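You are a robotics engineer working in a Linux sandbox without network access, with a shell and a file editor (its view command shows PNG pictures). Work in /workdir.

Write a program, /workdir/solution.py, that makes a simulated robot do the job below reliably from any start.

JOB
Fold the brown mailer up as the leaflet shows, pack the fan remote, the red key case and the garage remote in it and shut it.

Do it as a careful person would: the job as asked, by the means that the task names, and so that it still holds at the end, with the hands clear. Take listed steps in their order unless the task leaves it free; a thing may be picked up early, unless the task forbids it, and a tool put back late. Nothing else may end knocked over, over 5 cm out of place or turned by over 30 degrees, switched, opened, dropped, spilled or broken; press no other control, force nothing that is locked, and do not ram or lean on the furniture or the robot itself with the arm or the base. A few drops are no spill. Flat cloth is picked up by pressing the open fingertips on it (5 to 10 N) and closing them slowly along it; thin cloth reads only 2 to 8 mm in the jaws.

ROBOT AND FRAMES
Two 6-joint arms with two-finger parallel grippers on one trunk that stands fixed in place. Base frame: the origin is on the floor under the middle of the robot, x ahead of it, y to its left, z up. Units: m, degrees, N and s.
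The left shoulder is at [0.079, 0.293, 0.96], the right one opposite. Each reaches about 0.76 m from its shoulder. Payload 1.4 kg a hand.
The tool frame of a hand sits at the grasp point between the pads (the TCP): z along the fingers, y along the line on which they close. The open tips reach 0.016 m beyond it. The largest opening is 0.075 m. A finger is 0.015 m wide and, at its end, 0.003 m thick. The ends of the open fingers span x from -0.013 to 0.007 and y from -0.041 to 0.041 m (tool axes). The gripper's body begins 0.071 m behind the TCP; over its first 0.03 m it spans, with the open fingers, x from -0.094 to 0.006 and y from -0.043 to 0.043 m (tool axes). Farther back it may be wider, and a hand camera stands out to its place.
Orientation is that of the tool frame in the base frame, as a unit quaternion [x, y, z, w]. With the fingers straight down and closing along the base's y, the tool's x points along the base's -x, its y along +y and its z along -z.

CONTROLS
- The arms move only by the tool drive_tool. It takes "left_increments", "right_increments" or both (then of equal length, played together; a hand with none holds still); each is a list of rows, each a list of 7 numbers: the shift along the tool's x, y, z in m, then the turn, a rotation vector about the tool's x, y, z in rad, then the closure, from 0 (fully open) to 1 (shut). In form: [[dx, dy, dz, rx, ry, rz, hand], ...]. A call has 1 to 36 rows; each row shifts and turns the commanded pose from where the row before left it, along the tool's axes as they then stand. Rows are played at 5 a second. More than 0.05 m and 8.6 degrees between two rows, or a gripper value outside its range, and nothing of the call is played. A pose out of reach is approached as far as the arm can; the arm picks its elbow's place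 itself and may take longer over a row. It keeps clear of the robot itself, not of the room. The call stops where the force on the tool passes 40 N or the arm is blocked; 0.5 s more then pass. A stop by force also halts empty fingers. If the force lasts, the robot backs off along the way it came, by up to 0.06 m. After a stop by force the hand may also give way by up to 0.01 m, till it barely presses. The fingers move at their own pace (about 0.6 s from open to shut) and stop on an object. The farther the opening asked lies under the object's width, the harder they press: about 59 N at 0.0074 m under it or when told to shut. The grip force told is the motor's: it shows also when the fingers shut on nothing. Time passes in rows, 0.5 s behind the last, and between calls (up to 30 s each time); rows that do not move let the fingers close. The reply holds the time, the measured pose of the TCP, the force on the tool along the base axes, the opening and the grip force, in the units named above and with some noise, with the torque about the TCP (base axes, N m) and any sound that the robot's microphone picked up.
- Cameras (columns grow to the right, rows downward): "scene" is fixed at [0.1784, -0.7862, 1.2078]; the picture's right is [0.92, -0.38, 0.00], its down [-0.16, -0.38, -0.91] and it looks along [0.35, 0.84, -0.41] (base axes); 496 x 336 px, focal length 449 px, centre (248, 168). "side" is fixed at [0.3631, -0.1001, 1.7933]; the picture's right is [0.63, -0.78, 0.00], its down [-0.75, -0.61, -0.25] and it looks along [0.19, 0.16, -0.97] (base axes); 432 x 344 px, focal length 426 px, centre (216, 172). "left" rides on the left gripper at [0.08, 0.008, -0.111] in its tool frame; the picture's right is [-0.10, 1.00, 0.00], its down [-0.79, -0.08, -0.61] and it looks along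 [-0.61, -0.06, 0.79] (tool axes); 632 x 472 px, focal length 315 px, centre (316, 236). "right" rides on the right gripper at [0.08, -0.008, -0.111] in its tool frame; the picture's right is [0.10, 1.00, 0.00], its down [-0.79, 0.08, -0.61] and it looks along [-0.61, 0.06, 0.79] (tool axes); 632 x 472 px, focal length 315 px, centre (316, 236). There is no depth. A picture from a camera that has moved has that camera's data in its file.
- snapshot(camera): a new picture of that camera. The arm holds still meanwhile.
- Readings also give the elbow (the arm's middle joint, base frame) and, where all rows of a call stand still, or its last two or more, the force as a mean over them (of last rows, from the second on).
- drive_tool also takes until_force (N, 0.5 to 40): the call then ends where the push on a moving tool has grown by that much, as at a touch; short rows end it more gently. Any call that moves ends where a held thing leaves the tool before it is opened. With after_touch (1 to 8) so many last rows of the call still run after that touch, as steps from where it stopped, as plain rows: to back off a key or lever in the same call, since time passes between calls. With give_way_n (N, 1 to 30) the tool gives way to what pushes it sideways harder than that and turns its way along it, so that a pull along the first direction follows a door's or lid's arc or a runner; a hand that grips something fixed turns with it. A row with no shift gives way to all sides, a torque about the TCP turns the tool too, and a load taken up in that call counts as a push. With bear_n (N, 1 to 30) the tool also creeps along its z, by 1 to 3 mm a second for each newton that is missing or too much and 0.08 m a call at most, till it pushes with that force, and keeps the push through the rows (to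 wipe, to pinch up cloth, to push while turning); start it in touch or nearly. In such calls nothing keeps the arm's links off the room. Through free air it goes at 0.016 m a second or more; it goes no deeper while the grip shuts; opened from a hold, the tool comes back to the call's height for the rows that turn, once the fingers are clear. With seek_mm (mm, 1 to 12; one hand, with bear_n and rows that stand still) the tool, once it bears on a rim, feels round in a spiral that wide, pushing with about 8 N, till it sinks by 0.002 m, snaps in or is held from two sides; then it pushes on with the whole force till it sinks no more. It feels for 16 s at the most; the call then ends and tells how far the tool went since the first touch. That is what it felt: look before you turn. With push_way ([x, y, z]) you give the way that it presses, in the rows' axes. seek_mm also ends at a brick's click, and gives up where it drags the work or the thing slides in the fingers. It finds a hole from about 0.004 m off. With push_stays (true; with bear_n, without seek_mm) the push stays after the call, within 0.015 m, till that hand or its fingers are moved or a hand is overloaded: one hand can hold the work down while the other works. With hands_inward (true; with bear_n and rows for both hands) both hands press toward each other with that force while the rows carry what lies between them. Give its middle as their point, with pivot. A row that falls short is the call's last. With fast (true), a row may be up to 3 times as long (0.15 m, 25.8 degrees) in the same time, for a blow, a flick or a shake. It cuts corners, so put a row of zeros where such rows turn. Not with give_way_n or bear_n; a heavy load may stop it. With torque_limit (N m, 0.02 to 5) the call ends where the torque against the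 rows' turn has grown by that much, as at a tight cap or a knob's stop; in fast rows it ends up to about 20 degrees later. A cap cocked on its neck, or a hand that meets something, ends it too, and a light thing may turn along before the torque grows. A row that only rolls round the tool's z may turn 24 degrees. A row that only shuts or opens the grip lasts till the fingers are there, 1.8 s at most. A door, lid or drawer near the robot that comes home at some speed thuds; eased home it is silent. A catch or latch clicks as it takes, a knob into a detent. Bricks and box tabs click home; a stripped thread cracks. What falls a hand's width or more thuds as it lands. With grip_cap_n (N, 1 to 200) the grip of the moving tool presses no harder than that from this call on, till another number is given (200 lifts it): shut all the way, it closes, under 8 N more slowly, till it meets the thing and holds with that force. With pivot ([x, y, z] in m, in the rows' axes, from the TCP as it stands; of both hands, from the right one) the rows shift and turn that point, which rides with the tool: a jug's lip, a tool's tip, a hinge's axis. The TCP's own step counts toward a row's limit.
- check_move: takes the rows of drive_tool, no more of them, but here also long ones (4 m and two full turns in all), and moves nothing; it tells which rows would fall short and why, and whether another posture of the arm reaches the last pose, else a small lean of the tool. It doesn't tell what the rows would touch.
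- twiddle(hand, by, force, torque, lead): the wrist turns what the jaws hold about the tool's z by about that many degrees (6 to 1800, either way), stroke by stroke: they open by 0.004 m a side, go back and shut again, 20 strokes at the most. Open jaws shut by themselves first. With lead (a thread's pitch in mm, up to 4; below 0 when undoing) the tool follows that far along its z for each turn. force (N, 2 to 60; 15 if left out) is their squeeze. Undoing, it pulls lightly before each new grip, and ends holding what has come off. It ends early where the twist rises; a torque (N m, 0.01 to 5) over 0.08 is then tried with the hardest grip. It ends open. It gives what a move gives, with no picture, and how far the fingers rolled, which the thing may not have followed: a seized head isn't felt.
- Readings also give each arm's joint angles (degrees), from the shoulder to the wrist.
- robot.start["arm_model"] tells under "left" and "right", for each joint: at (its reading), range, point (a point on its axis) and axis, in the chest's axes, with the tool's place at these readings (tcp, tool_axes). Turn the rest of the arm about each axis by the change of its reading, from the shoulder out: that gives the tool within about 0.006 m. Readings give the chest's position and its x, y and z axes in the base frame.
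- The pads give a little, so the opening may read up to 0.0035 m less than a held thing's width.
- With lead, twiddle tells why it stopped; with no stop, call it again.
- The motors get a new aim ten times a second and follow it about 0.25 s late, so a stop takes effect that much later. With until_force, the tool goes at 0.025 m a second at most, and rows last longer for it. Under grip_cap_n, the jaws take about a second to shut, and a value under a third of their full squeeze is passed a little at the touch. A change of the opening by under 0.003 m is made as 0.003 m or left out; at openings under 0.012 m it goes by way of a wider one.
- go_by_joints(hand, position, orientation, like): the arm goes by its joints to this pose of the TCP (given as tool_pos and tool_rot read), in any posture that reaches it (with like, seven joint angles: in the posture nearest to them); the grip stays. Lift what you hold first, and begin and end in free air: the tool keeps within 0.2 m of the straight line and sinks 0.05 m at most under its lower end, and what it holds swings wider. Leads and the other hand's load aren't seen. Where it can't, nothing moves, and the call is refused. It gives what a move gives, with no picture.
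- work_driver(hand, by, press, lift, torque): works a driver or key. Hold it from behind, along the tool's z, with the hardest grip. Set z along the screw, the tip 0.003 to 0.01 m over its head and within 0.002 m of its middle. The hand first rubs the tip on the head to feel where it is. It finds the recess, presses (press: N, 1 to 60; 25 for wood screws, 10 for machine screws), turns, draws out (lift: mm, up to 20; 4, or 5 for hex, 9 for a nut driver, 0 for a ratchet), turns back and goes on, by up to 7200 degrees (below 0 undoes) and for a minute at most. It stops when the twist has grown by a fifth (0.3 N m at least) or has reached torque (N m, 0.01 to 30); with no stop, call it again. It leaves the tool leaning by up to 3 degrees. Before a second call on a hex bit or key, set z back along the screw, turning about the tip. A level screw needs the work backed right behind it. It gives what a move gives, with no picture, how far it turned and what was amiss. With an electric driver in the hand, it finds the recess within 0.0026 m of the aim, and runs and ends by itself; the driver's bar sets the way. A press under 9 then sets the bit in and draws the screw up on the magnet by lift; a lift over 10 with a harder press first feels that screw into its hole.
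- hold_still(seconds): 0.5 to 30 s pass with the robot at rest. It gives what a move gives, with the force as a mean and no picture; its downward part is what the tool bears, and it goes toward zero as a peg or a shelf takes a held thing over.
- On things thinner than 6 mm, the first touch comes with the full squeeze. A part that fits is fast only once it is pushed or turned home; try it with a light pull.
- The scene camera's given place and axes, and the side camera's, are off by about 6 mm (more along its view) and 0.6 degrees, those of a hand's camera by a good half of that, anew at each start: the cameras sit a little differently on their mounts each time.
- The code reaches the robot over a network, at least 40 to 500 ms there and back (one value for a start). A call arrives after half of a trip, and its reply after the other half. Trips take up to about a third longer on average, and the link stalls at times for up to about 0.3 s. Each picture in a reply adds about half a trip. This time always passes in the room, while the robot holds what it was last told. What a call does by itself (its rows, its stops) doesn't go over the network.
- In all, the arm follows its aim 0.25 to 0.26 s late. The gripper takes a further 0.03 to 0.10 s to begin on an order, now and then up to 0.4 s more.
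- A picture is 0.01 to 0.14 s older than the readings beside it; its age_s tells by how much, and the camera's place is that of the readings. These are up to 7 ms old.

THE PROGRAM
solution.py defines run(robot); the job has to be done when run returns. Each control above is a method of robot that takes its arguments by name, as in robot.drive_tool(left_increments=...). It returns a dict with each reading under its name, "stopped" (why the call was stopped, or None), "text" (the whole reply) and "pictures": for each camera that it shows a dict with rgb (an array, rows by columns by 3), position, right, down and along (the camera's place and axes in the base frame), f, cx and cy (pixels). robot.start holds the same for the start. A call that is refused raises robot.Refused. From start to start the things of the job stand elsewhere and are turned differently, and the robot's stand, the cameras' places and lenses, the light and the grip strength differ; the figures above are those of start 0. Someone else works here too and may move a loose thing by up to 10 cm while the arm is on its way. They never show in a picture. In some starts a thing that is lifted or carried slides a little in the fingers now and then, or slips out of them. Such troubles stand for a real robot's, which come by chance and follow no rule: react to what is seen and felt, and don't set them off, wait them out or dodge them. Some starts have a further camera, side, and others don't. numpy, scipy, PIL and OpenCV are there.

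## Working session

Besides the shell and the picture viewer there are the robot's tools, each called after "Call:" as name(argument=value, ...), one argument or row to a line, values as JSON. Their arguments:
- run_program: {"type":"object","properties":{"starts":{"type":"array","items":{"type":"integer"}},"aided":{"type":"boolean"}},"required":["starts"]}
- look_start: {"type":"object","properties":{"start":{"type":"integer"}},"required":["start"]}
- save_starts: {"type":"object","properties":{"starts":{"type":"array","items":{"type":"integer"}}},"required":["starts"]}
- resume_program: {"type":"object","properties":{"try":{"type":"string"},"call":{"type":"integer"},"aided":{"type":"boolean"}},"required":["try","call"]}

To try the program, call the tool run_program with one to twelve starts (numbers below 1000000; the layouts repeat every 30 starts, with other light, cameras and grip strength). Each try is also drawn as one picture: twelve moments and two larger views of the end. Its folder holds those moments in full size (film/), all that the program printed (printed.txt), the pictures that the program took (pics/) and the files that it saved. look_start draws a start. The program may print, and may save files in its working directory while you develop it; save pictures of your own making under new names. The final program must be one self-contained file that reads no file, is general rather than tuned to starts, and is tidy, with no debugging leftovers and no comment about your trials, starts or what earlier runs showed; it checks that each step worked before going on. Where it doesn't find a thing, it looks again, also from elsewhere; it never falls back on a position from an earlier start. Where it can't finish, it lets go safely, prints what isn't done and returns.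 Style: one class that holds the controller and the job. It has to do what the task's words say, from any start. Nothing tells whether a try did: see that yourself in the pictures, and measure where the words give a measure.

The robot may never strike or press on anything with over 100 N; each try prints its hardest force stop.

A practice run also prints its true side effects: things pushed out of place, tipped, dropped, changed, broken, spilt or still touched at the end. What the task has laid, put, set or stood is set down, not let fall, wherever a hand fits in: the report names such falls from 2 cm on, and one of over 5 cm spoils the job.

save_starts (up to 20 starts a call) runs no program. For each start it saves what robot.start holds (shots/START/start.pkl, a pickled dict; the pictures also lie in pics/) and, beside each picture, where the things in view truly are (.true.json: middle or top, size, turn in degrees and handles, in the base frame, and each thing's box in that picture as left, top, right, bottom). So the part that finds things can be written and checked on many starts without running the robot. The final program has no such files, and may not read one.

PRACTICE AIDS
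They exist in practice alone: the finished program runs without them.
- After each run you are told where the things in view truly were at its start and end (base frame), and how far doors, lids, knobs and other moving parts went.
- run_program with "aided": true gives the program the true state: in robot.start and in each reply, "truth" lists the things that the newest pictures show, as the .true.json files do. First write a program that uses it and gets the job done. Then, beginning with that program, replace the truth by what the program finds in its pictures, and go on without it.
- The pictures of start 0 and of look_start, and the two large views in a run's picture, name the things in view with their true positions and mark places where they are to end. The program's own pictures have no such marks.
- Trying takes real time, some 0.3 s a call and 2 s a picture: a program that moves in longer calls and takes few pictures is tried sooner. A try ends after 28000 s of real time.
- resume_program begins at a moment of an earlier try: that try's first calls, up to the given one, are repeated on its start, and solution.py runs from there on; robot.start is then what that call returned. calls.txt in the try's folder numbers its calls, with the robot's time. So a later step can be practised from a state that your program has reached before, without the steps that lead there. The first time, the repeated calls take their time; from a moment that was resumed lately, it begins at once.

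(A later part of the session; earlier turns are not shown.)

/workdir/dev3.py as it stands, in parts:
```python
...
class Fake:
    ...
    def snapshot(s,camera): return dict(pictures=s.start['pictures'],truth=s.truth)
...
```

View /workdir/v/a.png

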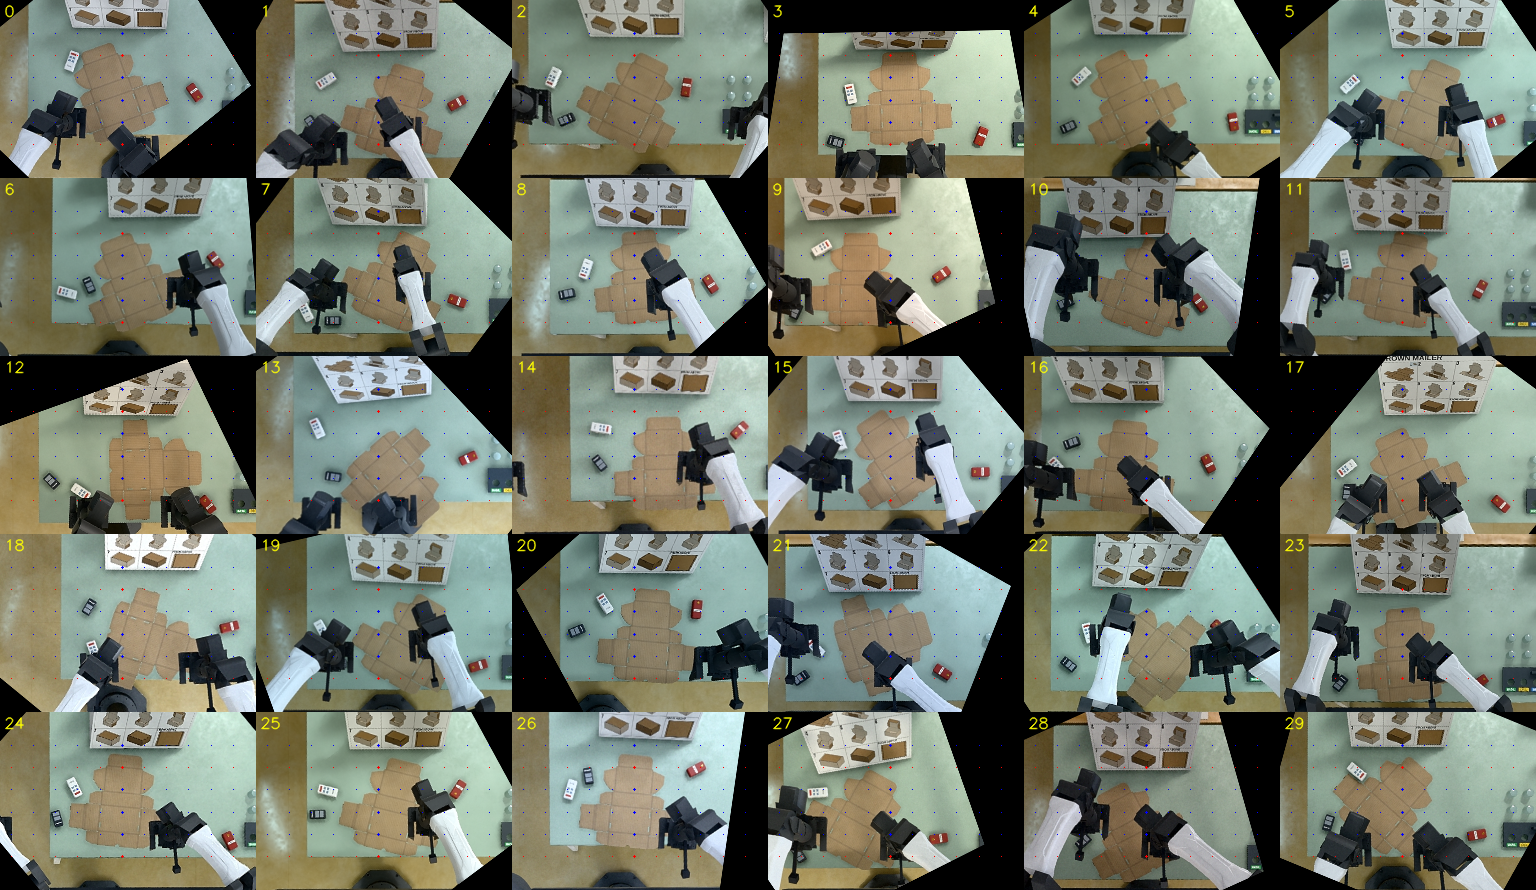

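```bash
cd /workdir && mkdir -p old && mv dev3.py old/ && cp dev.py dev2.py col.py old/ && cat > core.py <<'EOF'
"""Fold a roll-end mailer, pack three things in it and shut it.

Lengths are in millimetres and angles in degrees unless a name says otherwise.
The box frame has its origin under the middle of the mailer's floor, x toward
the lid, y to the left and z up. A side is +1 (left) or -1 (right); it names
both a hand and a half of the mailer.
"""
from collections import namedtuple

import cv2
import numpy as np
from scipy.ndimage import map_coordinates
from scipy.spatial.transform import Rotation

LEFT, RIGHT = 1, -1
SIDES = (LEFT, RIGHT)
HAND = {LEFT: 'left', RIGHT: 'right'}
TABLE = 740.0
CARD = 3.0
OPEN = 75.0
TIP = np.array([-3.0, 0.0, 16.0])
JOINTS = [0, 1, 3, 4, 5, 6]
FRICTION = np.radians([0.3, 0.7, 0.6, 0.35, 0.38, 0.38])
STIFFNESS = np.array([80e3, 80e3, 80e3, 10e3, 10e3, 10e3])

# A hand's aim: tool pose, jaw opening, the force it exerts and where (tool axes).
Aim = namedtuple('Aim', 'pose width force point')


def turn(axis, degrees):
    x, y, z = axis
    c, s = np.cos(np.radians(degrees)), np.sin(np.radians(degrees))
    k = 1 - c
    return np.array([[c + x * x * k, x * y * k - z * s, x * z * k + y * s],
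                     [y * x * k + z * s, c + y * y * k, y * z * k - x * s],
                     [z * x * k - y * s, z * y * k + x * s, c + z * z * k]])


def rx(degrees):
    return turn((1, 0, 0), degrees)


def ry(degrees):
    return turn((0, 1, 0), degrees)


def rz(degrees):
    return turn((0, 0, 1), degrees)


def frame(rotation=np.eye(3), position=(0, 0, 0)):
    pose = np.eye(4)
    pose[:3, :3], pose[:3, 3] = rotation, position
    return pose


def inverse(pose):
    return frame(pose[:3, :3].T, -pose[:3, :3].T @ pose[:3, 3])


def apply(pose, points):
    return np.asarray(points, float) @ pose[:3, :3].T + pose[:3, 3]


def rotvec(rotation):
    return Rotation.from_matrix(rotation).as_rotvec()


def spin(vector):
    return Rotation.from_rotvec(vector).as_matrix()


def apart(a, b):
    return np.linalg.norm(a[:3, 3] - b[:3, 3]), np.degrees(np.linalg.norm(rotvec(a[:3, :3].T @ b[:3, :3])))


def facing(heading, tilt=0.0, toward=None):
    """A hand whose back looks along `heading`, its fingers tilted from straight down toward `toward`."""
    toward = heading if toward is None else toward
    return rz(toward) @ ry(-tilt) @ rz(heading - toward) @ np.diag([-1.0, 1.0, -1.0])


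def fingertip(width, finger):
    return TIP + [0, finger * (width / 2 + 1.5), 0]


def between(a, b, t):
    """The aim part way from a to b; the working point goes in a straight line."""
    rotation = a.pose[:3, :3] @ spin(t * rotvec(a.pose[:3, :3].T @ b.pose[:3, :3]))
    point = a.point + t * (b.point - a.point)
    start, end = apply(a.pose, a.point), apply(b.pose, b.point)
    return Aim(frame(rotation, start + t * (end - start) - rotation @ point),
               a.width + t * (b.width - a.width), a.force + t * (b.force - a.force), point)


def cut_pattern():
    """Each panel of the flat blank: (parent, point on its crease, crease axis, outline)."""
    def whole(half):
        return half + [(x, -y) for x, y in half[::-1] if y]

    panels = {
        'floor': (None, None, None, whole([(-59, 93.2), (59, 93.2)])),
        'front': ('floor', (-59, 0), (0, 1, 0), whole([(-112.5, 0), (-115.3, 6.7), (-122, 9.5), (-122, 90), (-59, 90)])),
        'back': ('floor', (59, 0), (0, -1, 0), whole([(59, 90), (122, 90)])),
        'lid': ('back', (122, 0), (0, -1, 0), whole([(122, 82), (236.5, 82)])),
        'flap': ('lid', (236.5, 0), (0, -1, 0), whole([(236.5, 76.5), (273, 76.5), (283, 74), (290.5, 67), (293.3, 57)])),
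    }
    ear = [(63, 90), (63, 143.5), (105, 143.5), (118.5, 119), (120, 90)]
    tab = [(41, 223.3), (40, 226), (22, 226), (21, 223.3)]
    halves = {
        'front ear': ('front', 90, [(-x, y) for x, y in ear]),
        'back ear': ('back', 90, ear),
        'outer': ('floor', 93.2, [(-60.5, 93.2), (-60.5, 156.3), (60.5, 156.3), (60.5, 93.2)]),
        'top': ('outer', 156.3, [(-56.5, 156.3), (-56, 163.2), (56, 163.2), (56.5, 156.3)]),
        'inner': ('top', 163.2, [(56, 163.2), (53.5, 223.3)] + tab + [(-x, y) for x, y in tab[::-1]]
                  + [(-53.5, 223.3), (-56, 163.2)]),
        'wing': ('lid', 82, [(125, 82), (129.5, 95), (141, 110), (156, 124), (172.5, 135), (211, 135), (230, 82)]),
    }
    for side in SIDES:
        for name, (parent, crease, outline) in halves.items():
            panels[name, side] = ((parent, side) if parent in halves else parent, (0, side * crease), (side, 0, 0),
                                  [(x, side * y) for x, y in outline])
    return panels


PANELS = cut_pattern()


def folded(angles):
    """For each panel, the move from where it lies in the flat blank to where it is at these crease angles."""
    poses = {'floor': np.eye(4)}
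    for name, (parent, point, axis, _) in PANELS.items():
        if parent is not None:
            rotation, point = turn(axis, angles.get(name, 0.0)), np.array([*point, CARD / 2])
            poses[name] = poses[parent] @ frame(rotation, point - rotation @ point)
    return poses


class Unfinished(Exception):
    pass


class Core:
    def __init__(self, robot):
        self.robot, self.reading = robot, robot.start
        self.chain = {side: self.read_chain(robot.start, side) for side in SIDES}
        self.offset = {side: np.zeros(6) for side in SIDES}
        self.mount = {side: np.eye(4) for side in SIDES}
        self.box = np.eye(4)
        self.angles = {name: 0.0 for name in PANELS if name != 'floor'}
        self.command, self.joints, self.lead, self.aim = {}, {}, {}, {}
        for side in SIDES:
            self.take_over(side)

    # ---- the arms -------------------------------------------------------------------------------

    @staticmethod
    def read_chain(start, side):
        model, chest = start['arm_model'][HAND[side]], np.array(start['chest position'])
        axes = np.array(model['axis'])[JOINTS]
        return dict(at=np.radians(model['at'])[JOINTS], range=np.radians(model['range'])[JOINTS],
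                    points=1000 * (np.array(model['point'])[JOINTS] + chest),
                    axes=axes / np.linalg.norm(axes, axis=1)[:, None],
                    tool=frame(Rotation.from_matrix(np.array(model['tool_axes']).T).as_matrix(),
                               1000 * (np.array(model['tcp']) + chest)))

    def forward(self, side, joints):
        """The tool pose and the joints' points and axes of the arm as it is drawn."""
        chain, rotation, shift, points, axes = self.chain[side], np.eye(3), np.zeros(3), [], []
        for point, axis, angle in zip(chain['points'], chain['axes'], np.degrees(joints - chain['at'])):
            points.append(rotation @ point + shift)
            axes.append(rotation @ axis)
            step = turn(axis, angle)
            shift, rotation = shift + rotation @ (point - step @ point), rotation @ step
        return frame(rotation, shift) @ chain['tool'], np.array(points), np.array(axes)

    def solve(self, side, pose, joints):
        """Joint angles near `joints` for a tool pose, and by how much they miss it."""
        limits = self.chain[side]['range']
        for _ in range(40):
            tool, points, axes = self.forward(side, joints)
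            miss = np.r_[pose[:3, 3] - tool[:3, 3], 200 * rotvec(pose[:3, :3] @ tool[:3, :3].T)]
            if np.linalg.norm(miss) < 0.02:
                break
            jacobian = np.r_[np.cross(axes, tool[:3, 3] - points).T, 200 * axes.T]
            step = jacobian.T @ np.linalg.solve(jacobian @ jacobian.T + 10 * np.eye(6), miss)
            joints = np.clip(joints + step * min(1, 0.4 / np.abs(step).max()), *limits.T)
        return joints, np.linalg.norm(miss)

    def read_pose(self, side):
        return frame(Rotation.from_quat(self.reading[HAND[side] + '_tool_rot']).as_matrix(),
                     1000 * np.array(self.reading[HAND[side] + '_tool_pos']))

    def read_joints(self, side):
        rough = np.radians(self.reading[HAND[side] + '_joint angles'])[JOINTS]
        return self.solve(side, self.read_pose(side), rough)[0]

    def read_width(self, side):
        return 1000 * self.reading[HAND[side] + '_grip_width']

    def true_pose(self, side, joints=None):
        """Where the tool really is when the joints read so."""
        joints = self.read_joints(side) if joints is None else joints
        return self.mount[side] @ self.forward(side, joints + self.offset[side])[0]

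    def joints_for(self, side, pose, near):
        joints, miss = self.solve(side, inverse(self.mount[side]) @ pose, near + self.offset[side])
        return joints - self.offset[side], miss

    def take_over(self, side):
        """Go on from where the hand stands."""
        self.command[side], self.joints[side], self.lead[side] = self.read_pose(side), self.read_joints(side), np.zeros(6)
        self.aim[side] = Aim(self.true_pose(side), min(OPEN, self.read_width(side)), np.zeros(3), TIP)

    def at(self, position, rotation, width=0.0, force=(0, 0, 0), finger=0, point=None):
        """An aim given in the box frame: the tip of one finger (or the middle between both) at `position`."""
        point = fingertip(width, finger) if point is None else np.asarray(point, float)
        return Aim(self.box @ frame(rotation, np.asarray(position, float) - rotation @ point), width,
                   self.box[:3, :3] @ np.asarray(force, float), point)

    def where(self, side, point=None):
        """The hand's working point in the box frame."""
        return apply(inverse(self.box) @ self.true_pose(side), self.aim[side].point if point is None else point)

    def sample(self, paths, step, swing):
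        """Cut the hands' lists of aims into equally many short steps."""
        steps = {side: [self.aim[side]] for side in paths}
        for index in range(max(map(len, paths.values()))):
            legs = {side: (steps[side][-1], path[min(index, len(path) - 1)]) for side, path in paths.items()}
            count = 1
            for a, b in legs.values():
                distance, angle = apart(a.pose, b.pose)
                count = max(count, int(np.ceil(max(distance / step, angle / swing, np.linalg.norm(a.force - b.force) / 3))))
            for side, leg in legs.items():
                steps[side] += [between(*leg, (i + 1) / count) for i in range(count)]
        return {side: path[1:] for side, path in steps.items()}

    def rows_to(self, side, joints, width, count=1):
        """The rows that bring the commanded pose to these joint angles."""
        goal = self.forward(side, joints)[0]
        start, rows = Aim(self.command[side], 0, 0, np.zeros(3)), []
        for i in range(count):
            pose = between(start, start._replace(pose=goal), (i + 1) / count).pose
            change = inverse(self.command[side]) @ pose
            rows.append([float(v) for v in (*change[:3, 3] / 1000, *rotvec(change[:3, :3]), np.clip(1 - width / OPEN, 0, 1))])
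            self.command[side] = pose
        return rows

    def move(self, paths, step=25.0, swing=6.5, **options):
        """Lead the hands through their aims, making up for the joints' friction and give."""
        steps = self.sample({side: path if isinstance(path, list) else [path] for side, path in paths.items()}, step, swing)
        rows = {side: [] for side in steps}
        for aims in zip(*steps.values()):
            goals = {}
            for side, aim in zip(steps, aims):
                joints, miss = self.joints_for(side, aim.pose, self.joints[side])
                self.note_miss(side, joints, miss)
                self.lead[side] = np.clip(self.lead[side] + 6 * (joints - self.joints[side]), -FRICTION, FRICTION)
                self.joints[side], self.aim[side] = joints, aim
                tool, points, axes = self.forward(side, joints + self.offset[side])
                torque = np.cross(axes, apply(tool, aim.point) - points) @ aim.force
                goals[side] = joints + self.lead[side] + torque / STIFFNESS
            self.note_step()
            gaps = [apart(self.command[side], self.forward(side, goal)[0]) for side, goal in goals.items()]
            count = int(max(max(distance / 49, angle / 8.5) for distance, angle in gaps)) + 1
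            for side, goal in goals.items():
                rows[side] += self.rows_to(side, goal, self.aim[side].width, count)
        return self.drive(rows, **options)

    def note_miss(self, side, joints, miss):
        pass

    def note_step(self):
        pass

    def drive(self, rows, **options):
        for first in range(0, max(map(len, rows.values())), 36):
            self.reading = self.robot.drive_tool(
                **{HAND[side] + '_increments': part[first:first + 36] for side, part in rows.items()}, **options)
            if self.reading['stopped'] or any('out of reach' in key for key in self.reading):
                for side in rows:
                    self.take_over(side)
                return False
        return True

    def settle(self, side, tolerance=1.5):
        """Nudge a free hand until it reads where it is meant to be."""
        for _ in range(3):
            if apart(self.true_pose(side), self.aim[side].pose)[0] < tolerance:
                return
            error = self.joints[side] - self.read_joints(side)
            lead = self.lead[side] + error
            lead = np.where(np.sign(error) * lead > FRICTION, lead, FRICTION * np.sign(error))
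            self.lead[side] = np.where(np.abs(error) > np.radians(0.1), lead, self.lead[side])
            self.drive({side: self.rows_to(side, self.joints[side] + self.lead[side], self.aim[side].width, 2)})
EOF
cat > bench.py <<'EOF'
"development wrapper: truth, logs, checkpoints, offline dry runs"
import pickle,json,glob,os,sys
from core import *
np.set_printoptions(precision=1,suppress=True,linewidth=170)
OFF={3:{1:[0.51,-0.31,1.04,-2.05,0.21,0.42,-1.6,0.3,3.2,0.96,-0.52],-1:[-0.88,-0.58,0.9,3.96,-1.88,1.69,18.6,-0.2,-0.6,-0.83,0.03]},
     8:{1:[0.15,-0.02,0.53,1.26,0.92,1.82,6.2,-2.2,0.2,0.72,-0.58],-1:[0.35,-1.02,1.47,-1.47,1.46,-1.88,0,4.4,-0.9,-0.45,-0.29]}}
NAMES={'front wall':'front','back wall':'back','lid':'lid','tuck flap':'flap'}
for s_,n_ in HAND.items():
    for a_,b_ in (('front ear','front ear'),('back ear','back ear'),('outer wall','outer'),('wall top','top'),('inner wall','inner'),('lid wing','wing')): NAMES[f'{n_} {a_}']=(b_,s_)
def short(k): return {'front':'FW','back':'BW','lid':'LID','flap':'TF'}[k] if isinstance(k,str) else 'LR'[k[1]<0]+{'front ear':'FE','back ear':'BE','outer':'O','top':'T','inner':'I','wing':'W'}[k[0]]
def showang(a): return ' '.join(f'{short(k)}{a[k]:.0f}' for k in PANELS if k in a and abs(a[k])>0.7)
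def spheres(c,side,q,width):
    T,P,A=c.forward(side,q);w=width/2
    S=[(P[2]+(P[3]-P[2])*t,22,'fore') for t in np.linspace(0,0.9,8)]+[(P[3],53,'w1'),(P[4]+A[4]*side*28,37,'w2')]
    L=[((-44,0,z),27,'roll') for z in np.linspace(-210,-100,5)]+[((x,y,-80),9,'plate') for x in(-85.5,-2.5) for y in(-41,41)]
    for s in(-1,1): L+=[((-3,s*w,5),8,'tip'),((-36,s*(w+17),-45),11,'fing')]
    L+=[((90,8*side,-112),16,'cam'),((30,8*side,-115),8,'boom')]
    S+=[(apply(T,p),r,n) for p,r,n in L]
    return np.array([s[0] for s in S]),np.array([s[1] for s in S]),[s[2] for s in S]
def hand_points(side,width):
    P=[];N=[]
    for f in(-1,1):
        for t in np.linspace(0.15,1,10):
            for u in np.linspace(0,1,5):
                for v in(0,1): P.append([4-u*(12+67*t),f*(width/2+v*(3+23*t)),16-76*t]);N.append(f'fing{f:+d}')
    for x in np.linspace(-94,6,8):
        for y in np.linspace(-43,43,7):
            for z in(-71,-100): P.append([x,y,z]);N.append('plate')
    for z in np.linspace(-100,-200,6):
        for a in np.arange(0,6.28,0.7): P.append([-44+29*np.cos(a),29*np.sin(a),z]);N.append('motor')
    for x in np.linspace(6,80,8): P.append([x,8*side,-115]);N.append('boom')
    for d in np.r_[np.eye(3),-np.eye(3)]: P.append(np.array([88,8*side,-114])+12*d);N.append('cam')
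    return np.array(P),N
def panel_gap(P,angles):
    "distance of points (box frame) to each panel"
    out={}
    for k,T in folded(angles).items():
        X=apply(inverse(T),P);poly=np.array(PANELS[k][3],float);a=poly;b=np.roll(poly,-1,0);e=b-a
        d=X[:,None,:2]-a;t=np.clip((d*e).sum(2)/(e*e).sum(1),0,1);dist=np.linalg.norm(d-t[...,None]*e,axis=2).min(1)
        ins=(((a[:,1]>X[:,None,1])!=(b[:,1]>X[:,None,1]))&(d[...,0]<e[:,0]*d[...,1]/np.where(e[:,1]==0,1e-9,e[:,1]))).sum(1)%2==1
        out[k]=np.hypot(np.where(ins,0,dist),X[:,2]-1.5)-1.5
    return out
class Counter:
    def __init__(s,robot,n=0): s.r=robot;s.n=n;s.start=robot.start;s.Refused=getattr(robot,'Refused',RuntimeError)
    def __getattr__(s,k):
        f=getattr(s.r,k)
        def g(**a):
            s.n+=1;r=f(**a)
            if r.get('stopped'): print('  STOP',s.n,r['stopped'])
            for l in r.get('text','').split('\n'):
                if 'sound' in l or 'heard' in l or 'out of reach' in l: print('  !',s.n,l[:200])
            return r
        return g
class Bench:
    dry=False
    def begin(s,robot,start,resume=None):
        s.log=[];s.worst={};s.truth={}
        if resume:
            run,tag=resume;st=pickle.load(open(glob.glob(f'/workdir/runs/{run:03d}_*/mark_{tag}.pkl')[0],'rb'));n=st.pop('calls');s.__dict__.update(st);s.robot=Counter(robot,n)
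            if s.dry: robot.T={h:s.command[h].copy() for h in SIDES}
            return
        s.base_init(Counter(robot))
        if start in OFF:
            for h in SIDES:
                o=OFF[start][h];p=s.chain[h]['points'][0];s.offset[h]=np.radians(o[:6]);s.mount[h]=frame(position=p+o[6:9])@frame(spin(np.radians(o[9:]+[0])))@frame(position=-p);s.take_over(h)
            s.peek('start')
    def mark(s,tag):
        if s.dry: print('== mark',tag);return
        st={k:v for k,v in s.__dict__.items() if k not in('robot','log')};st['calls']=s.robot.n
        pickle.dump(st,open(f'mark_{tag}.pkl','wb'));print('== mark',tag,'call',s.robot.n)
    def peek(s,tag='',cams=('side',),use=True):
        if s.dry:
            if tag!='start': print('  --',tag,showang(s.angles))
            return
        a={};m=None
        for c in cams:
            r=s.robot.snapshot(camera=c);tr={t['name']:t for t in r.get('truth') or []};s.truth.update(tr)
            s.log.append(dict(tag=tag,cam=c,pic=r['pictures'][c],r={k:v for k,v in s.reading.items() if k not in('pictures','text')},truth=r.get('truth'),call=s.robot.n))
            a.update({NAMES[k[13:]]:t['now'] for k,t in tr.items() if 'now' in t and k[13:] in NAMES});m=tr.get('brown mailer',m)
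        if use:
            s.angles.update(a)
            if m: s.box=frame(rz(m['yaw']+90),[m['centre'][0]*1000,m['centre'][1]*1000,TABLE])
        print('  [%d]'%(len(s.log)-1),tag,'t',s.reading['t'],showang(a),'|',m and (m['centre'],m['yaw']+90,m['tilt']))
    def tell(s,h,tag=''):
        if s.dry: return
        a=s.aim[h];Rm=s.box[:3,:3].T;T=s.true_pose(h)
        print('  ',tag,HAND[h][0],'tip',s.where(h),'err',Rm@(apply(T,a.point)-apply(a.pose,a.point)),np.degrees(Rm@rotvec(T[:3,:3]@a.pose[:3,:3].T)),'F',Rm@s.reading[HAND[h]+'_force'],'w',round(s.read_width(h),1),s.reading[HAND[h]+'_grasp_force'])
    def low(s,key,v,what):
        if key not in s.worst or v<s.worst[key][0]: s.worst[key]=(v,what)
    def note_miss(s,h,q,miss):
        if miss>2: s.low('UNREACH',-miss,(HAND[h],np.degrees(q).round()))
        lim=s.chain[h]['range'];m=np.degrees(np.minimum(q-lim[:,0],lim[:,1]-q))
        if m.min()<4: s.low('LIMIT',m.min(),(HAND[h],int(m.argmin())))
    def note_step(s):
        S={h:spheres(s,h,s.joints[h],s.aim[h].width) for h in SIDES};(p,r,n),(p2,r2,n2)=S[1],S[-1]
        D=np.linalg.norm(p[:,None]-p2,axis=2)-r[:,None]-r2;i,j=np.unravel_index(D.argmin(),D.shape)
        if D.min()<15: s.low('HANDS',D.min(),(n[i],n2[j]))
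        for h,(p,r,n) in S.items():
            d=np.linalg.norm(np.maximum(np.abs(p-[-40,0,827.5])-[200,433,27.5],0),axis=1)-r
            if d.min()<15: s.low('PLATFORM',d.min(),(HAND[h],n[d.argmin()]))
            if s.dry:
                P,N=hand_points(h,s.aim[h].width);P=apply(inverse(s.box)@s.aim[h].pose,P);z=np.where([k[0]=='f' for k in N],99,P[:,2])
                if z.min()<10: s.low('TABLE',z.min(),(HAND[h],N[z.argmin()]))
                for k,d in panel_gap(P,s.angles).items():
                    if d.min()<3: s.low(f'touch {HAND[h][0]} '+('floor' if k=='floor' else short(k)),d.min(),N[d.argmin()])
    def drive(s,rows,**kw):
        if s.worst: print('  WARN',s.robot.n+1,'; '.join(f'{k} {v[0]:.0f} {v[1]}' for k,v in s.worst.items()));s.worst={}
        return super().drive(rows,**kw)
    def save(s):
        if not s.dry: pickle.dump(s.log,open('log.pkl','wb'))
class Fake:
    "offline stand-in: goes exactly where it is told"
    def __init__(s,start=3):
        s.start=pickle.load(open(f'/workdir/shots/{start}/start.pkl','rb'));s.r=dict(s.start,stopped=None,text='')
        s.T={h:frame(Rotation.from_quat(s.r[HAND[h]+'_tool_rot']).as_matrix(),1000*np.array(s.r[HAND[h]+'_tool_pos'])) for h in SIDES}
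    def drive_tool(s,**k):
        for h,n in HAND.items():
            for row in k.get(n+'_increments',[]):
                assert np.linalg.norm(row[:3])<0.05 and np.linalg.norm(row[3:6])<np.radians(8.6),row
                s.T[h]=s.T[h]@frame(spin(row[3:6]),1000*np.array(row[:3]));s.r[n+'_grip_width']=0.075*(1-row[6])
            s.r[n+'_tool_pos']=s.T[h][:3,3]/1000;s.r[n+'_tool_rot']=Rotation.from_matrix(s.T[h][:3,:3]).as_quat()
        return dict(s.r)
    def hold_still(s,**k): return dict(s.r)
def make(Job,robot,start=3,resume=None,dry=False):
    class B(Bench,Job):
        def __init__(s): pass
        def base_init(s,r): Job.__init__(s,r)
    b=B();b.dry=dry
    if dry: b.settle=lambda *a,**k:None
    b.begin(robot,start,resume)
    if dry and not resume: b.box=frame(position=(400,0,TABLE))
    return b
EOF
cat > solution.py <<'EOF'
import sys; sys.path.insert(0,'/workdir')
from bench import *
def run(robot,dry=False):
    d=make(Core,robot,3,dry=dry)
    try: job(d)
    finally: d.save()
def pinch(d,s,R,finger,spot,inward,end,N=14,cap=8):
    "inner finger at spot; inward = unit vector from the edge to the crease"
    inward=np.array(inward,float);axis=np.cross([0,0,1],inward)
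    def a(tilt,w,z=3,F=0,p=spot,cw=None): 
        k=d.at((p[0],p[1],z),turn(axis,tilt)@R,w,(0,0,-F),finger)
        return k if cw is None else k._replace(width=cw)
    d.move({s:a(-4,75,45)},grip_cap_n=200)
    d.move({s:a(-4,75,9)},step=12);d.settle(s)
    d.move({s:[a(-4,75,1),a(-4,75,2,N)]},step=4);d.tell(s,'down')
    p=np.array(spot)-4*inward[:2]
    d.move({s:[a(-4,67,2,N,p)]*2});d.tell(s,'67')
    d.move({s:[a(-4,67,2,N,p,cw=45)]*5},grip_cap_n=cap);d.tell(s,'cap')
    w=d.read_width(s);p=d.where(s,fingertip(w,finger)) if not d.dry else p-4*inward[:2]
    d.move({s:a(end,w,2,N,p,cw=45)},swing=2.5);d.tell(s,'up')
    d.peek('pinched',('side','scene'))
    d.move({s:[a(end,w,2,N,p,cw=75)]*3},grip_cap_n=200)
    return a(end,75,2,0,p)
def hold(d,s,x=0,y=30,w=50,N=15,tilt=35):
    R=facing(-90*s,tilt)
    d.move({s:d.at((x,s*y,40),R,w)})
    d.move({s:[d.at((x,s*y,10),R,w),d.at((x,s*y,2),R,w),d.at((x,s*y,4),R,w,(0,0,-N))]},step=6);d.tell(s,'hold')
def job(d):
    d.move({1:d.at((-50,220,150),facing(-30,20))})
    k=pinch(d,-1,facing(90),-1,(-51,-55),(1,0,0),33)
    d.move({-1:[k,d.at((-55,-55,35),facing(90,33,180),75,finger=-1),d.at((-55,-55,55),facing(90),75,finger=-1)]})
    d.peek('rel');d.mark('front1')
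    def hook(x,z,t): return d.at((x,-62,z),ry(-t)@facing(90,30),75,finger=1)
    d.move({-1:[hook(-137,50,20),hook(-134,6,20)]});d.settle(-1)
    hold(d,1,x=-5)
    def arc(a):
        r,b=np.interp(a,[60,100],[62,50]),np.interp(a,[60,100],[7,3]);t=np.radians(a)
        return hook(-59-r*np.cos(t)-b*np.sin(t),2+r*np.sin(t)-b*np.cos(t),float(np.interp(a,[0,70,110],[20,20,0])))
    d.move({-1:hook(-120,5,20)},step=4);d.tell(-1)
    cur=10
    for a in (45,70,90,115,140,160):
        d.move({-1:[arc(x) for x in np.linspace(cur,a,2+int((a-cur)/6))]},step=12);d.tell(-1,f'at {a}')
        d.peek(f'at{a}',('side','scene'))
        cur=max(10,a-45)
        d.move({-1:[arc(x) for x in np.linspace(a,cur,6)]},step=12)
        d.peek(f'rel{a}',('side',))
    d.reading=d.robot.hold_still(seconds=20);d.peek('later',('side','scene'))
if __name__=='__main__': run(Fake(),True)
EOF
python3 solution.py
```

```text
  -- pinched 
  WARN 8 touch r floor -1 fing-1
  WARN 9 touch r floor -1 fing-1
  -- rel 
== mark front1
  -- at45 
  -- rel45 
  -- at70 
  -- rel70 
  -- at90 
  -- rel90 
  -- at115 
  -- rel115 
  -- at140 
  -- rel140 
  -- at160 
  -- rel160 
  -- later 
```

Call:
run_program(
  starts=[3],
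  aided=true,
)

```text
start 3: the program ran to its end; ended at 104 s after 56 calls; force stops 0; side effects: parcel is still touched; picture: runs/017_start3/film.png
truly, at the start (base frame, m): brown mailer middle [0.422, -0.046, 0.741], turned -88.0 degrees; fan remote middle [0.529, 0.18, 0.748], turned -78.0 degrees; brown mailer inside top [0.426, -0.046, 0.743], turned -88.0 degrees; red key case middle [0.342, -0.4, 0.748], turned 69.0 degrees; garage remote middle [0.316, 0.246, 0.748], turned 164.0 degrees; brown mailer right front ear middle [0.337, -0.165, 0.741], turned to -0.0 degrees (shut 90.0, open 0.0); brown mailer front wall middle [0.332, -0.049, 0.741], turned to 0.0 degrees (shut 90.0, open 0.0); brown mailer left front ear middle [0.328, 0.067, 0.741], turned to -0.0 degrees (shut 90.0, open 0.0); brown mailer right outer wall middle [0.427, -0.171, 0.741], turned to -0.0 degrees (shut 90.0, open 0.0); brown mailer right wall top middle [0.428, -0.206, 0.741], turned to 0.0 degrees (shut 90.0, open 0.0); brown mailer left wall top middle [0.416, 0.114, 0.741], turned to 0.0 degrees (shut 90.0, open 0.0); brown mailer left outer wall middle [0.417, 0.079, 0.741], turned to -0.0 degrees (shut 90.0, open 0.0); brown mailer left inner wall middle [0.415, 0.148, 0.741], turned to 0.0 degrees (shut 90.0, open 0.0); brown mailer right inner wall middle [0.429, -0.24, 0.741], turned to 0.0 degrees (shut 90.0, open 0.0); brown mailer right back ear middle [0.515, -0.159, 0.741], turned to 0.0 degrees (shut 90.0, open 0.0); brown mailer back wall middle [0.513, -0.042, 0.741], turned to -0.0 degrees (shut 90.0, open 0.0)
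truly, at the end (base frame, m): brown mailer middle [0.42, -0.047, 0.741], turned -88.0 degrees; fan remote middle [0.529, 0.18, 0.748], turned -78.0 degrees; brown mailer inside top [0.424, -0.047, 0.743], turned -88.0 degrees; red key case middle [0.342, -0.4, 0.748], turned 69.0 degrees; garage remote middle [0.316, 0.246, 0.748], turned 164.0 degrees; brown mailer right outer wall middle [0.424, -0.172, 0.742], turned to 0.0 degrees (shut 90.0, open 0.0); brown mailer left outer wall middle [0.416, 0.078, 0.742], turned to 0.0 degrees (shut 90.0, open 0.0); brown mailer front wall middle [0.33, -0.05, 0.745], turned to 7.1 degrees (shut 90.0, open 0.0); brown mailer right wall top middle [0.425, -0.207, 0.742], turned to -0.0 degrees (shut 90.0, open 0.0); brown mailer back wall middle [0.51, -0.044, 0.741], turned to -0.0 degrees (shut 90.0, open 0.0); brown mailer right front ear middle [0.335, -0.166, 0.745], turned to 0.0 degrees (shut 90.0, open 0.0); brown mailer left front ear middle [0.327, 0.066, 0.745], turned to 0.0 degrees (shut 90.0, open 0.0); brown mailer right back ear middle [0.513, -0.16, 0.742], turned to 0.0 degrees (shut 90.0, open 0.0); brown mailer left wall top middle [0.414, 0.113, 0.742], turned to -0.0 degrees (shut 90.0, open 0.0); brown mailer left back ear middle [0.505, 0.072, 0.742], turned to 0.0 degrees (shut 90.0, open 0.0); brown mailer right inner wall middle [0.426, -0.241, 0.742], turned to -0.0 degrees (shut 90.0, open 0.0)
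truly, parts that move: brown mailer right front ear turns from 90 (shut) to 0 (open) degrees: -0 at the start, -0 to -0 on the way, 0 at the end; brown mailer front wall turns from 90 (shut) to 0 (open) degrees: 0 at the start, 0 to 33.5 on the way, 7.1 at the end; brown mailer left front ear turns from 90 (shut) to 0 (open) degrees: -0 at the start, -0 to -0 on the way, 0 at the end; brown mailer right outer wall turns from 90 (shut) to 0 (open) degrees: -0 at the start, -0 to -0 on the way, 0 at the end; brown mailer right wall top turns from 90 (shut) to 0 (open) degrees: 0 at the start, 0 to 0 on the way, -0 at the end; brown mailer left wall top turns from 90 (shut) to 0 (open) degrees: 0 at the start, 0 to 0 on the way, -0 at the end; brown mailer left outer wall turns from 90 (shut) to 0 (open) degrees: -0 at the start, -0 to -0 on the way, 0 at the end; brown mailer left inner wall turns from 90 (shut) to 0 (open) degrees: 0 at the start, 0 to 0 on the way, 0 at the end
  [0] start t 0.0  | ([0.422, -0.046, 0.741], 2.0, 0)
   down r tip [-53.5 -51.8   3.4] err [-2.5  3.2  1.4] [1.1 1.1 0.1] F [ 3.1  1.3 14.5] w 74.7 0.1
   67 r tip [-60.5 -52.6   2. ] err [-5.5  2.4 -0. ] [ 1.3  2.  -0.2] F [ 3.2  1.4 12.4] w 66.2 0.1
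   cap r tip [-61.7 -52.7   2. ] err [-6.7  2.3 -0. ] [ 1.2  2.1 -0. ] F [ 0.   0.6 12. ] w 59.2 8.2
   up r tip [-61.2 -53.5   2.2] err [ 4.4 -0.9  0.2] [-0.5 -1.4  0.2] F [-5.3 -0.7 15. ] w 58.8 7.5
  [2] pinched t 24.9 FW34 | ([0.421, -0.046, 0.741], 2.0, 0)
  [3] rel t 30.4 FW11 | ([0.42, -0.047, 0.742], 2.0, 0)
== mark front1 call 16
   hold l tip [-7.8 33.4  5.3] err [-2.8  3.4  1.3] [0.9 0.2 0.1] F [ 3.8 -2.3 14.5] w 50.0 0.6
    r tip [-134.1  -65.3    5.1] err [-14.1  -3.3   0.1] [-0.   3.3  0. ] F [-6.9 -2.4 10.4] w 75.1 0.1
   at 45 r tip [-108.1  -60.1   42.4] err [-0.4  1.9  1.5] [0.6 0.1 0.3] F [-0.5  0.6 -1.8] w 75.1 0.0
  [5] at45 t 46.5 FW14 | ([0.42, -0.047, 0.741], 2.0, 0)
  [6] rel45 t 49.3  | ([0.42, -0.047, 0.741], 2.0, 0)
   at 70 r tip [-83.1 -62.9  54.4] err [ 1.7 -0.9 -1. ] [-0.  -0.3 -0. ] F [-3.2 -0.4  0.7] w 75.1 0.1
  [8] at70 t 52.9 FW7 | ([0.42, -0.047, 0.741], 2.0, 0)
  [9] rel70 t 55.9 FW7 | ([0.42, -0.047, 0.741], 2.0, 0)
   at 90 r tip [-62.2 -62.4  55.5] err [ 0.8 -0.4  0.5] [-0.  -0.2 -0.1] F [-5.7 -0.4  1.2] w 75.1 0.0
  [11] at90 t 59.5 FW7 | ([0.42, -0.047, 0.741], 2.0, 0)
  [12] rel90 t 62.5 FW7 | ([0.42, -0.047, 0.741], 2.0, 0)
   at 115 r tip [-40.5 -63.3  48.1] err [ 0.1 -1.3 -0.5] [-0.2 -0.2 -0.1] F [-3.5 -0.7  0.6] w 75.1 0.1
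  [14] at115 t 66.3 FW7 | ([0.42, -0.047, 0.741], 2.0, 0)
  [15] rel115 t 69.3 FW7 | ([0.42, -0.047, 0.741], 2.0, 0)
   at 140 r tip [-20.7 -62.8  36.9] err [ 2.  -0.8  0.4] [-0.2 -0.4 -0.2] F [-2.5 -0.4  0.5] w 75.1 0.0
  [17] at140 t 73.1 FW7 | ([0.42, -0.047, 0.741], 2.0, 0)
  [18] rel140 t 75.9 FW7 | ([0.42, -0.047, 0.741], 2.0, 0)
   at 160 r tip [-13.  -63.9  21.2] err [-0.  -1.9 -0.8] [-0.1 -0.2 -0. ] F [-3.2 -0.7  0.7] w 75.1 0.0
  [20] at160 t 79.5 FW7 | ([0.42, -0.047, 0.741], 2.0, 0)
  [21] rel160 t 82.3 FW7 | ([0.42, -0.047, 0.741], 2.0, 0)
  [23] later t 103.5 FW7 | ([0.42, -0.047, 0.741], 2.0, 0)
```

```bash
cd /workdir && cat > reach.py <<'EOF'
from bench import *
d=make(Core,Fake(),3,dry=True)
for h in SIDES: d.offset[h]*=0;d.mount[h]=np.eye(4)
def ok(s,aim):
    p=aim.pose[:3,3]-d.chain[s]['points'][0];q=np.array([np.arctan2(p[1],p[0])*d.chain[s]['axes'][0][2],0.7,1.6,0.8,1.57,0])
    q,m=d.solve(s,aim.pose,q);q,m=d.solve(s,aim.pose,q);lim=d.chain[s]['range']
    return m<1 and np.degrees(np.minimum(q-lim[:,0],lim[:,1]-q)).min()>5 and q[2]>np.radians(15),np.degrees(q).round()
if __name__=='__main__':
  for x0 in (370,400,430):
    d.box=frame(position=(x0,0,TABLE))
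    for y in (-40,-70):
        out=[]
        for lean in (0,15,30,40):
            best=0
            for t in range(0,90,3):
                g,q=ok(-1,d.at((-60,y,3),ry(t)@facing(90,lean),60,finger=-1))
                if not g: break
                best=t;qb=q
            out.append((lean,best))
        print(x0,y,out,qb)
EOF
python3 reach.py
```

```text
370 -40 [(0, 36), (15, 45), (30, 54), (40, 60)] [ 25.  67.  73.  80.  31. -66.]
370 -70 [(0, 39), (15, 48), (30, 54), (40, 60)] [ 21.  67.  76.  83.  33. -71.]
400 -40 [(0, 33), (15, 42), (30, 48), (40, 54)] [ 24.  67.  70.  78.  33. -64.]
400 -70 [(0, 36), (15, 42), (30, 48), (40, 54)] [ 20.  66.  73.  80.  35. -70.]
430 -40 [(0, 27), (15, 36), (30, 45), (40, 51)] [ 23.  70.  60.  81.  35. -65.]
430 -70 [(0, 30), (15, 39), (30, 45), (40, 48)] [ 19.  65.  69.  78.  37. -69.]
```

```bash
cd /workdir && python3 - <<'EOF'
s=open('core.py').read()
s=s.replace("""        point = fingertip(width, finger) if point is None else np.asarray(point, float)
""","""        if point is None:
            point = fingertip(width, finger) + [TIP_HALF * np.clip(-5 * rotation[2, 0], -1, 1), 0, 0]
        point = np.asarray(point, float)
""").replace("JOINTS = [","TIP_HALF = 5.5\nJOINTS = [")
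open('core.py','w').write(s)
s=open('solution.py').read()
s=s.replace("p=d.where(s,fingertip(w,finger))","p=d.where(s,a(-4,w).point)")
s=s.replace("k=pinch(d,-1,facing(90),-1,(-51,-55),(1,0,0),33)","k=pinch(d,-1,facing(90,30),-1,(-50,-55),(1,0,0),45)")
s=s.replace("d.at((-55,-55,35),facing(90,33,180),75,finger=-1),d.at((-55,-55,55),facing(90),75,finger=-1)","d.at((-50,-55,35),ry(45)@facing(90,30),75,finger=-1),d.at((-55,-55,65),facing(90,30),75,finger=-1)")
s=s.replace("[hook(-137,50,20),hook(-134,6,20)]","[hook(-137,50,20),hook(-134,9,20)]").replace("hook(-120,5,20)","hook(-120,10,20)").replace("cur=10","cur=20").replace("max(10,a-45)","max(20,a-45)")
s=s.replace("(x,s*y,2),R,w),d.at((x,s*y,4)","(x,s*y,1),R,w),d.at((x,s*y,2)").replace("x=0,y=30","x=0,y=35")
open('solution.py','w').write(s)
EOF
python3 solution.py | grep -v "^  --"
```

```text
  WARN 7 touch r floor 2 fing-1
  WARN 8 touch r floor -1 fing-1
  WARN 9 touch r floor -1 fing-1
== mark front1
```

Call:
run_program(
  starts=[3],
  aided=true,
)

```text
start 3: the program ran to its end; ended at 100 s after 52 calls; force stops 0; side effects: parcel is still touched; picture: runs/018_start3/film.png
truly, at the start (base frame, m): brown mailer middle [0.422, -0.046, 0.741], turned -88.0 degrees; fan remote middle [0.529, 0.18, 0.748], turned -78.0 degrees; brown mailer inside top [0.426, -0.046, 0.743], turned -88.0 degrees; red key case middle [0.342, -0.4, 0.748], turned 69.0 degrees; garage remote middle [0.316, 0.246, 0.748], turned 164.0 degrees; brown mailer right front ear middle [0.337, -0.165, 0.741], turned to -0.0 degrees (shut 90.0, open 0.0); brown mailer front wall middle [0.332, -0.049, 0.741], turned to 0.0 degrees (shut 90.0, open 0.0); brown mailer left front ear middle [0.328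, 0.067, 0.741], turned to -0.0 degrees (shut 90.0, open 0.0); brown mailer right outer wall middle [0.427, -0.171, 0.741], turned to -0.0 degrees (shut 90.0, open 0.0); brown mailer right wall top middle [0.428, -0.206, 0.741], turned to 0.0 degrees (shut 90.0, open 0.0); brown mailer left wall top middle [0.416, 0.114, 0.741], turned to 0.0 degrees (shut 90.0, open 0.0); brown mailer left outer wall middle [0.417, 0.079, 0.741], turned to -0.0 degrees (shut 90.0, open 0.0); brown mailer left inner wall middle [0.415, 0.148, 0.741], turned to 0.0 degrees (shut 90.0, open 0.0); brown mailer right inner wall middle [0.429, -0.24, 0.741], turned to 0.0 degrees (shut 90.0, open 0.0); brown mailer right back ear middle [0.515, -0.159, 0.741], turned to 0.0 degrees (shut 90.0, open 0.0); brown mailer back wall middle [0.513, -0.042, 0.741], turned to -0.0 degrees (shut 90.0, open 0.0)
truly, at the end (base frame, m): brown mailer middle [0.417, -0.046, 0.741], turned -89.0 degrees; fan remote middle [0.529, 0.18, 0.748], turned -78.0 degrees; brown mailer inside top [0.421, -0.046, 0.743], turned -89.0 degrees; red key case middle [0.342, -0.4, 0.748], turned 69.0 degrees; garage remote middle [0.316, 0.246, 0.748], turned 164.0 degrees; brown mailer right outer wall middle [0.42, -0.171, 0.741], turned to -0.0 degrees (shut 90.0, open 0.0); brown mailer left outer wall middle [0.413, 0.079, 0.742], turned to 0.0 degrees (shut 90.0, open 0.0); brown mailer front wall middle [0.326, -0.048, 0.742], turned to 0.0 degrees (shut 90.0, open 0.0); brown mailer right wall top middle [0.421, -0.206, 0.741], turned to 0.0 degrees (shut 90.0, open 0.0); brown mailer back wall middle [0.507, -0.043, 0.741], turned to -0.0 degrees (shut 90.0, open 0.0); brown mailer left front ear middle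 [0.324, 0.068, 0.742], turned to 0.0 degrees (shut 90.0, open 0.0); brown mailer right front ear middle [0.33, -0.164, 0.742], turned to 0.0 degrees (shut 90.0, open 0.0); brown mailer right back ear middle [0.509, -0.16, 0.742], turned to 0.0 degrees (shut 90.0, open 0.0); brown mailer left wall top middle [0.412, 0.114, 0.742], turned to -0.0 degrees (shut 90.0, open 0.0); brown mailer left back ear middle [0.503, 0.073, 0.742], turned to 0.0 degrees (shut 90.0, open 0.0); brown mailer right inner wall middle [0.422, -0.24, 0.741], turned to -0.0 degrees (shut 90.0, open 0.0)
truly, parts that move: brown mailer right front ear turns from 90 (shut) to 0 (open) degrees: -0 at the start, -0 to -0 on the way, 0 at the end; brown mailer front wall turns from 90 (shut) to 0 (open) degrees: 0 at the start, 0 to 0.1 on the way, 0 at the end; brown mailer left front ear turns from 90 (shut) to 0 (open) degrees: -0 at the start, -0 to -0 on the way, 0 at the end; brown mailer right outer wall turns from 90 (shut) to 0 (open) degrees: -0 at the start, -0 to -0 on the way, -0 at the end; brown mailer right wall top turns from 90 (shut) to 0 (open) degrees: 0 at the start, 0 to 0 on the way, 0 at the end; brown mailer left wall top turns from 90 (shut) to 0 (open) degrees: 0 at the start, 0 to 0 on the way, -0 at the end; brown mailer left outer wall turns from 90 (shut) to 0 (open) degrees: -0 at the start, -0 to -0 on the way, 0 at the end; brown mailer left inner wall turns from 90 (shut) to 0 (open) degrees: 0 at the start, 0 to 0 on the way, -0 at the end
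  [0] start t 0.0  | ([0.422, -0.046, 0.741], 2.0, 0)
   down r tip [-56.6 -57.5   3.5] err [-6.6 -2.5  1.5] [-0.1  2.  -1.8] F [ 5.3 -0.1 12.8] w 74.7 0.1
   67 r tip [-63.3 -57.2   2.2] err [-9.3 -2.2  0.2] [-0.1  2.6 -1.6] F [ 1.4 -0.4 14.1] w 66.6 0.5
   cap r tip [-63.8 -57.    2.2] err [-9.8 -2.   0.2] [-0.   2.7 -1.4] F [ 0.6 -0.1 12.9] w 61.4 5.6
   up r tip [-55.8 -58.9  -3.3] err [10.8 -2.  -5.3] [-0.3 -2.9  0.6] F [-3.4 -0.3 12.7] w 44.4 0.1
  [2] pinched t 24.8  | ([0.419, -0.046, 0.742], 2.0, 0)
  [3] rel t 30.6  | ([0.417, -0.046, 0.742], 1.0, 0)
== mark front1 call 15
   hold l tip [-8.2 38.5  2.2] err [-3.2  3.5  0.2] [0.9 0.3 0. ] F [ 1.7 -0.9 13.7] w 50.0 0.4
    r tip [-119.4  -62.1    9.8] err [ 0.6 -0.1 -0.2] [ 0.  -0.1 -0.3] F [-1.7 -1.4  1.1] w 75.1 0.1
   at 45 r tip [-106.   -62.    41.6] err [1.8 0.  0.7] [ 0.1 -0.4 -0.1] F [-0.5  0.8 -2. ] w 75.1 0.1
  [5] at45 t 42.5  | ([0.417, -0.046, 0.741], 1.0, 0)
  [6] rel45 t 45.5  | ([0.417, -0.046, 0.741], 1.0, 0)
   at 70 r tip [-83.5 -61.8  54.9] err [ 1.3  0.2 -0.5] [-0.1 -0.  -0.1] F [-3.7 -0.4  0.6] w 75.1 0.0
  [8] at70 t 48.7  | ([0.417, -0.046, 0.741], 1.0, 0)
  [9] rel70 t 51.5  | ([0.417, -0.046, 0.741], 1.0, 0)
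   at 90 r tip [-63.2 -62.3  54.6] err [-0.2 -0.3 -0.4] [-0.2 -0.1  0.1] F [-3.3 -0.5 -0.2] w 75.1 0.1
  [11] at90 t 55.1  | ([0.417, -0.046, 0.741], 1.0, 0)
  [12] rel90 t 58.3  | ([0.417, -0.046, 0.741], 1.0, 0)
   at 115 r tip [-40.  -63.   48.8] err [ 0.6 -1.   0.2] [-0.3 -0.2  0.1] F [-4.3 -1.   0. ] w 75.1 0.1
  [14] at115 t 62.1  | ([0.417, -0.046, 0.741], 1.0, 0)
  [15] rel115 t 65.3  | ([0.417, -0.046, 0.741], 1.0, 0)
   at 140 r tip [-20.3 -61.5  37.8] err [2.3 0.5 1.4] [-0.  -0.5 -0.1] F [-0.5  0.2  0.9] w 75.1 0.0
  [17] at140 t 69.1  | ([0.417, -0.046, 0.741], 1.0, 0)
  [18] rel140 t 71.9  | ([0.417, -0.046, 0.741], 1.0, 0)
   at 160 r tip [-13.6 -63.4  21.7] err [-0.5 -1.4 -0.2] [-0.2 -0.1  0.1] F [-2.8 -0.8  1.9] w 75.1 0.1
  [20] at160 t 75.5  | ([0.417, -0.046, 0.741], 1.0, 0)
  [21] rel160 t 78.2  | ([0.417, -0.046, 0.741], 1.0, 0)
  [23] later t 99.4  | ([0.417, -0.046, 0.741], 1.0, 0)
```

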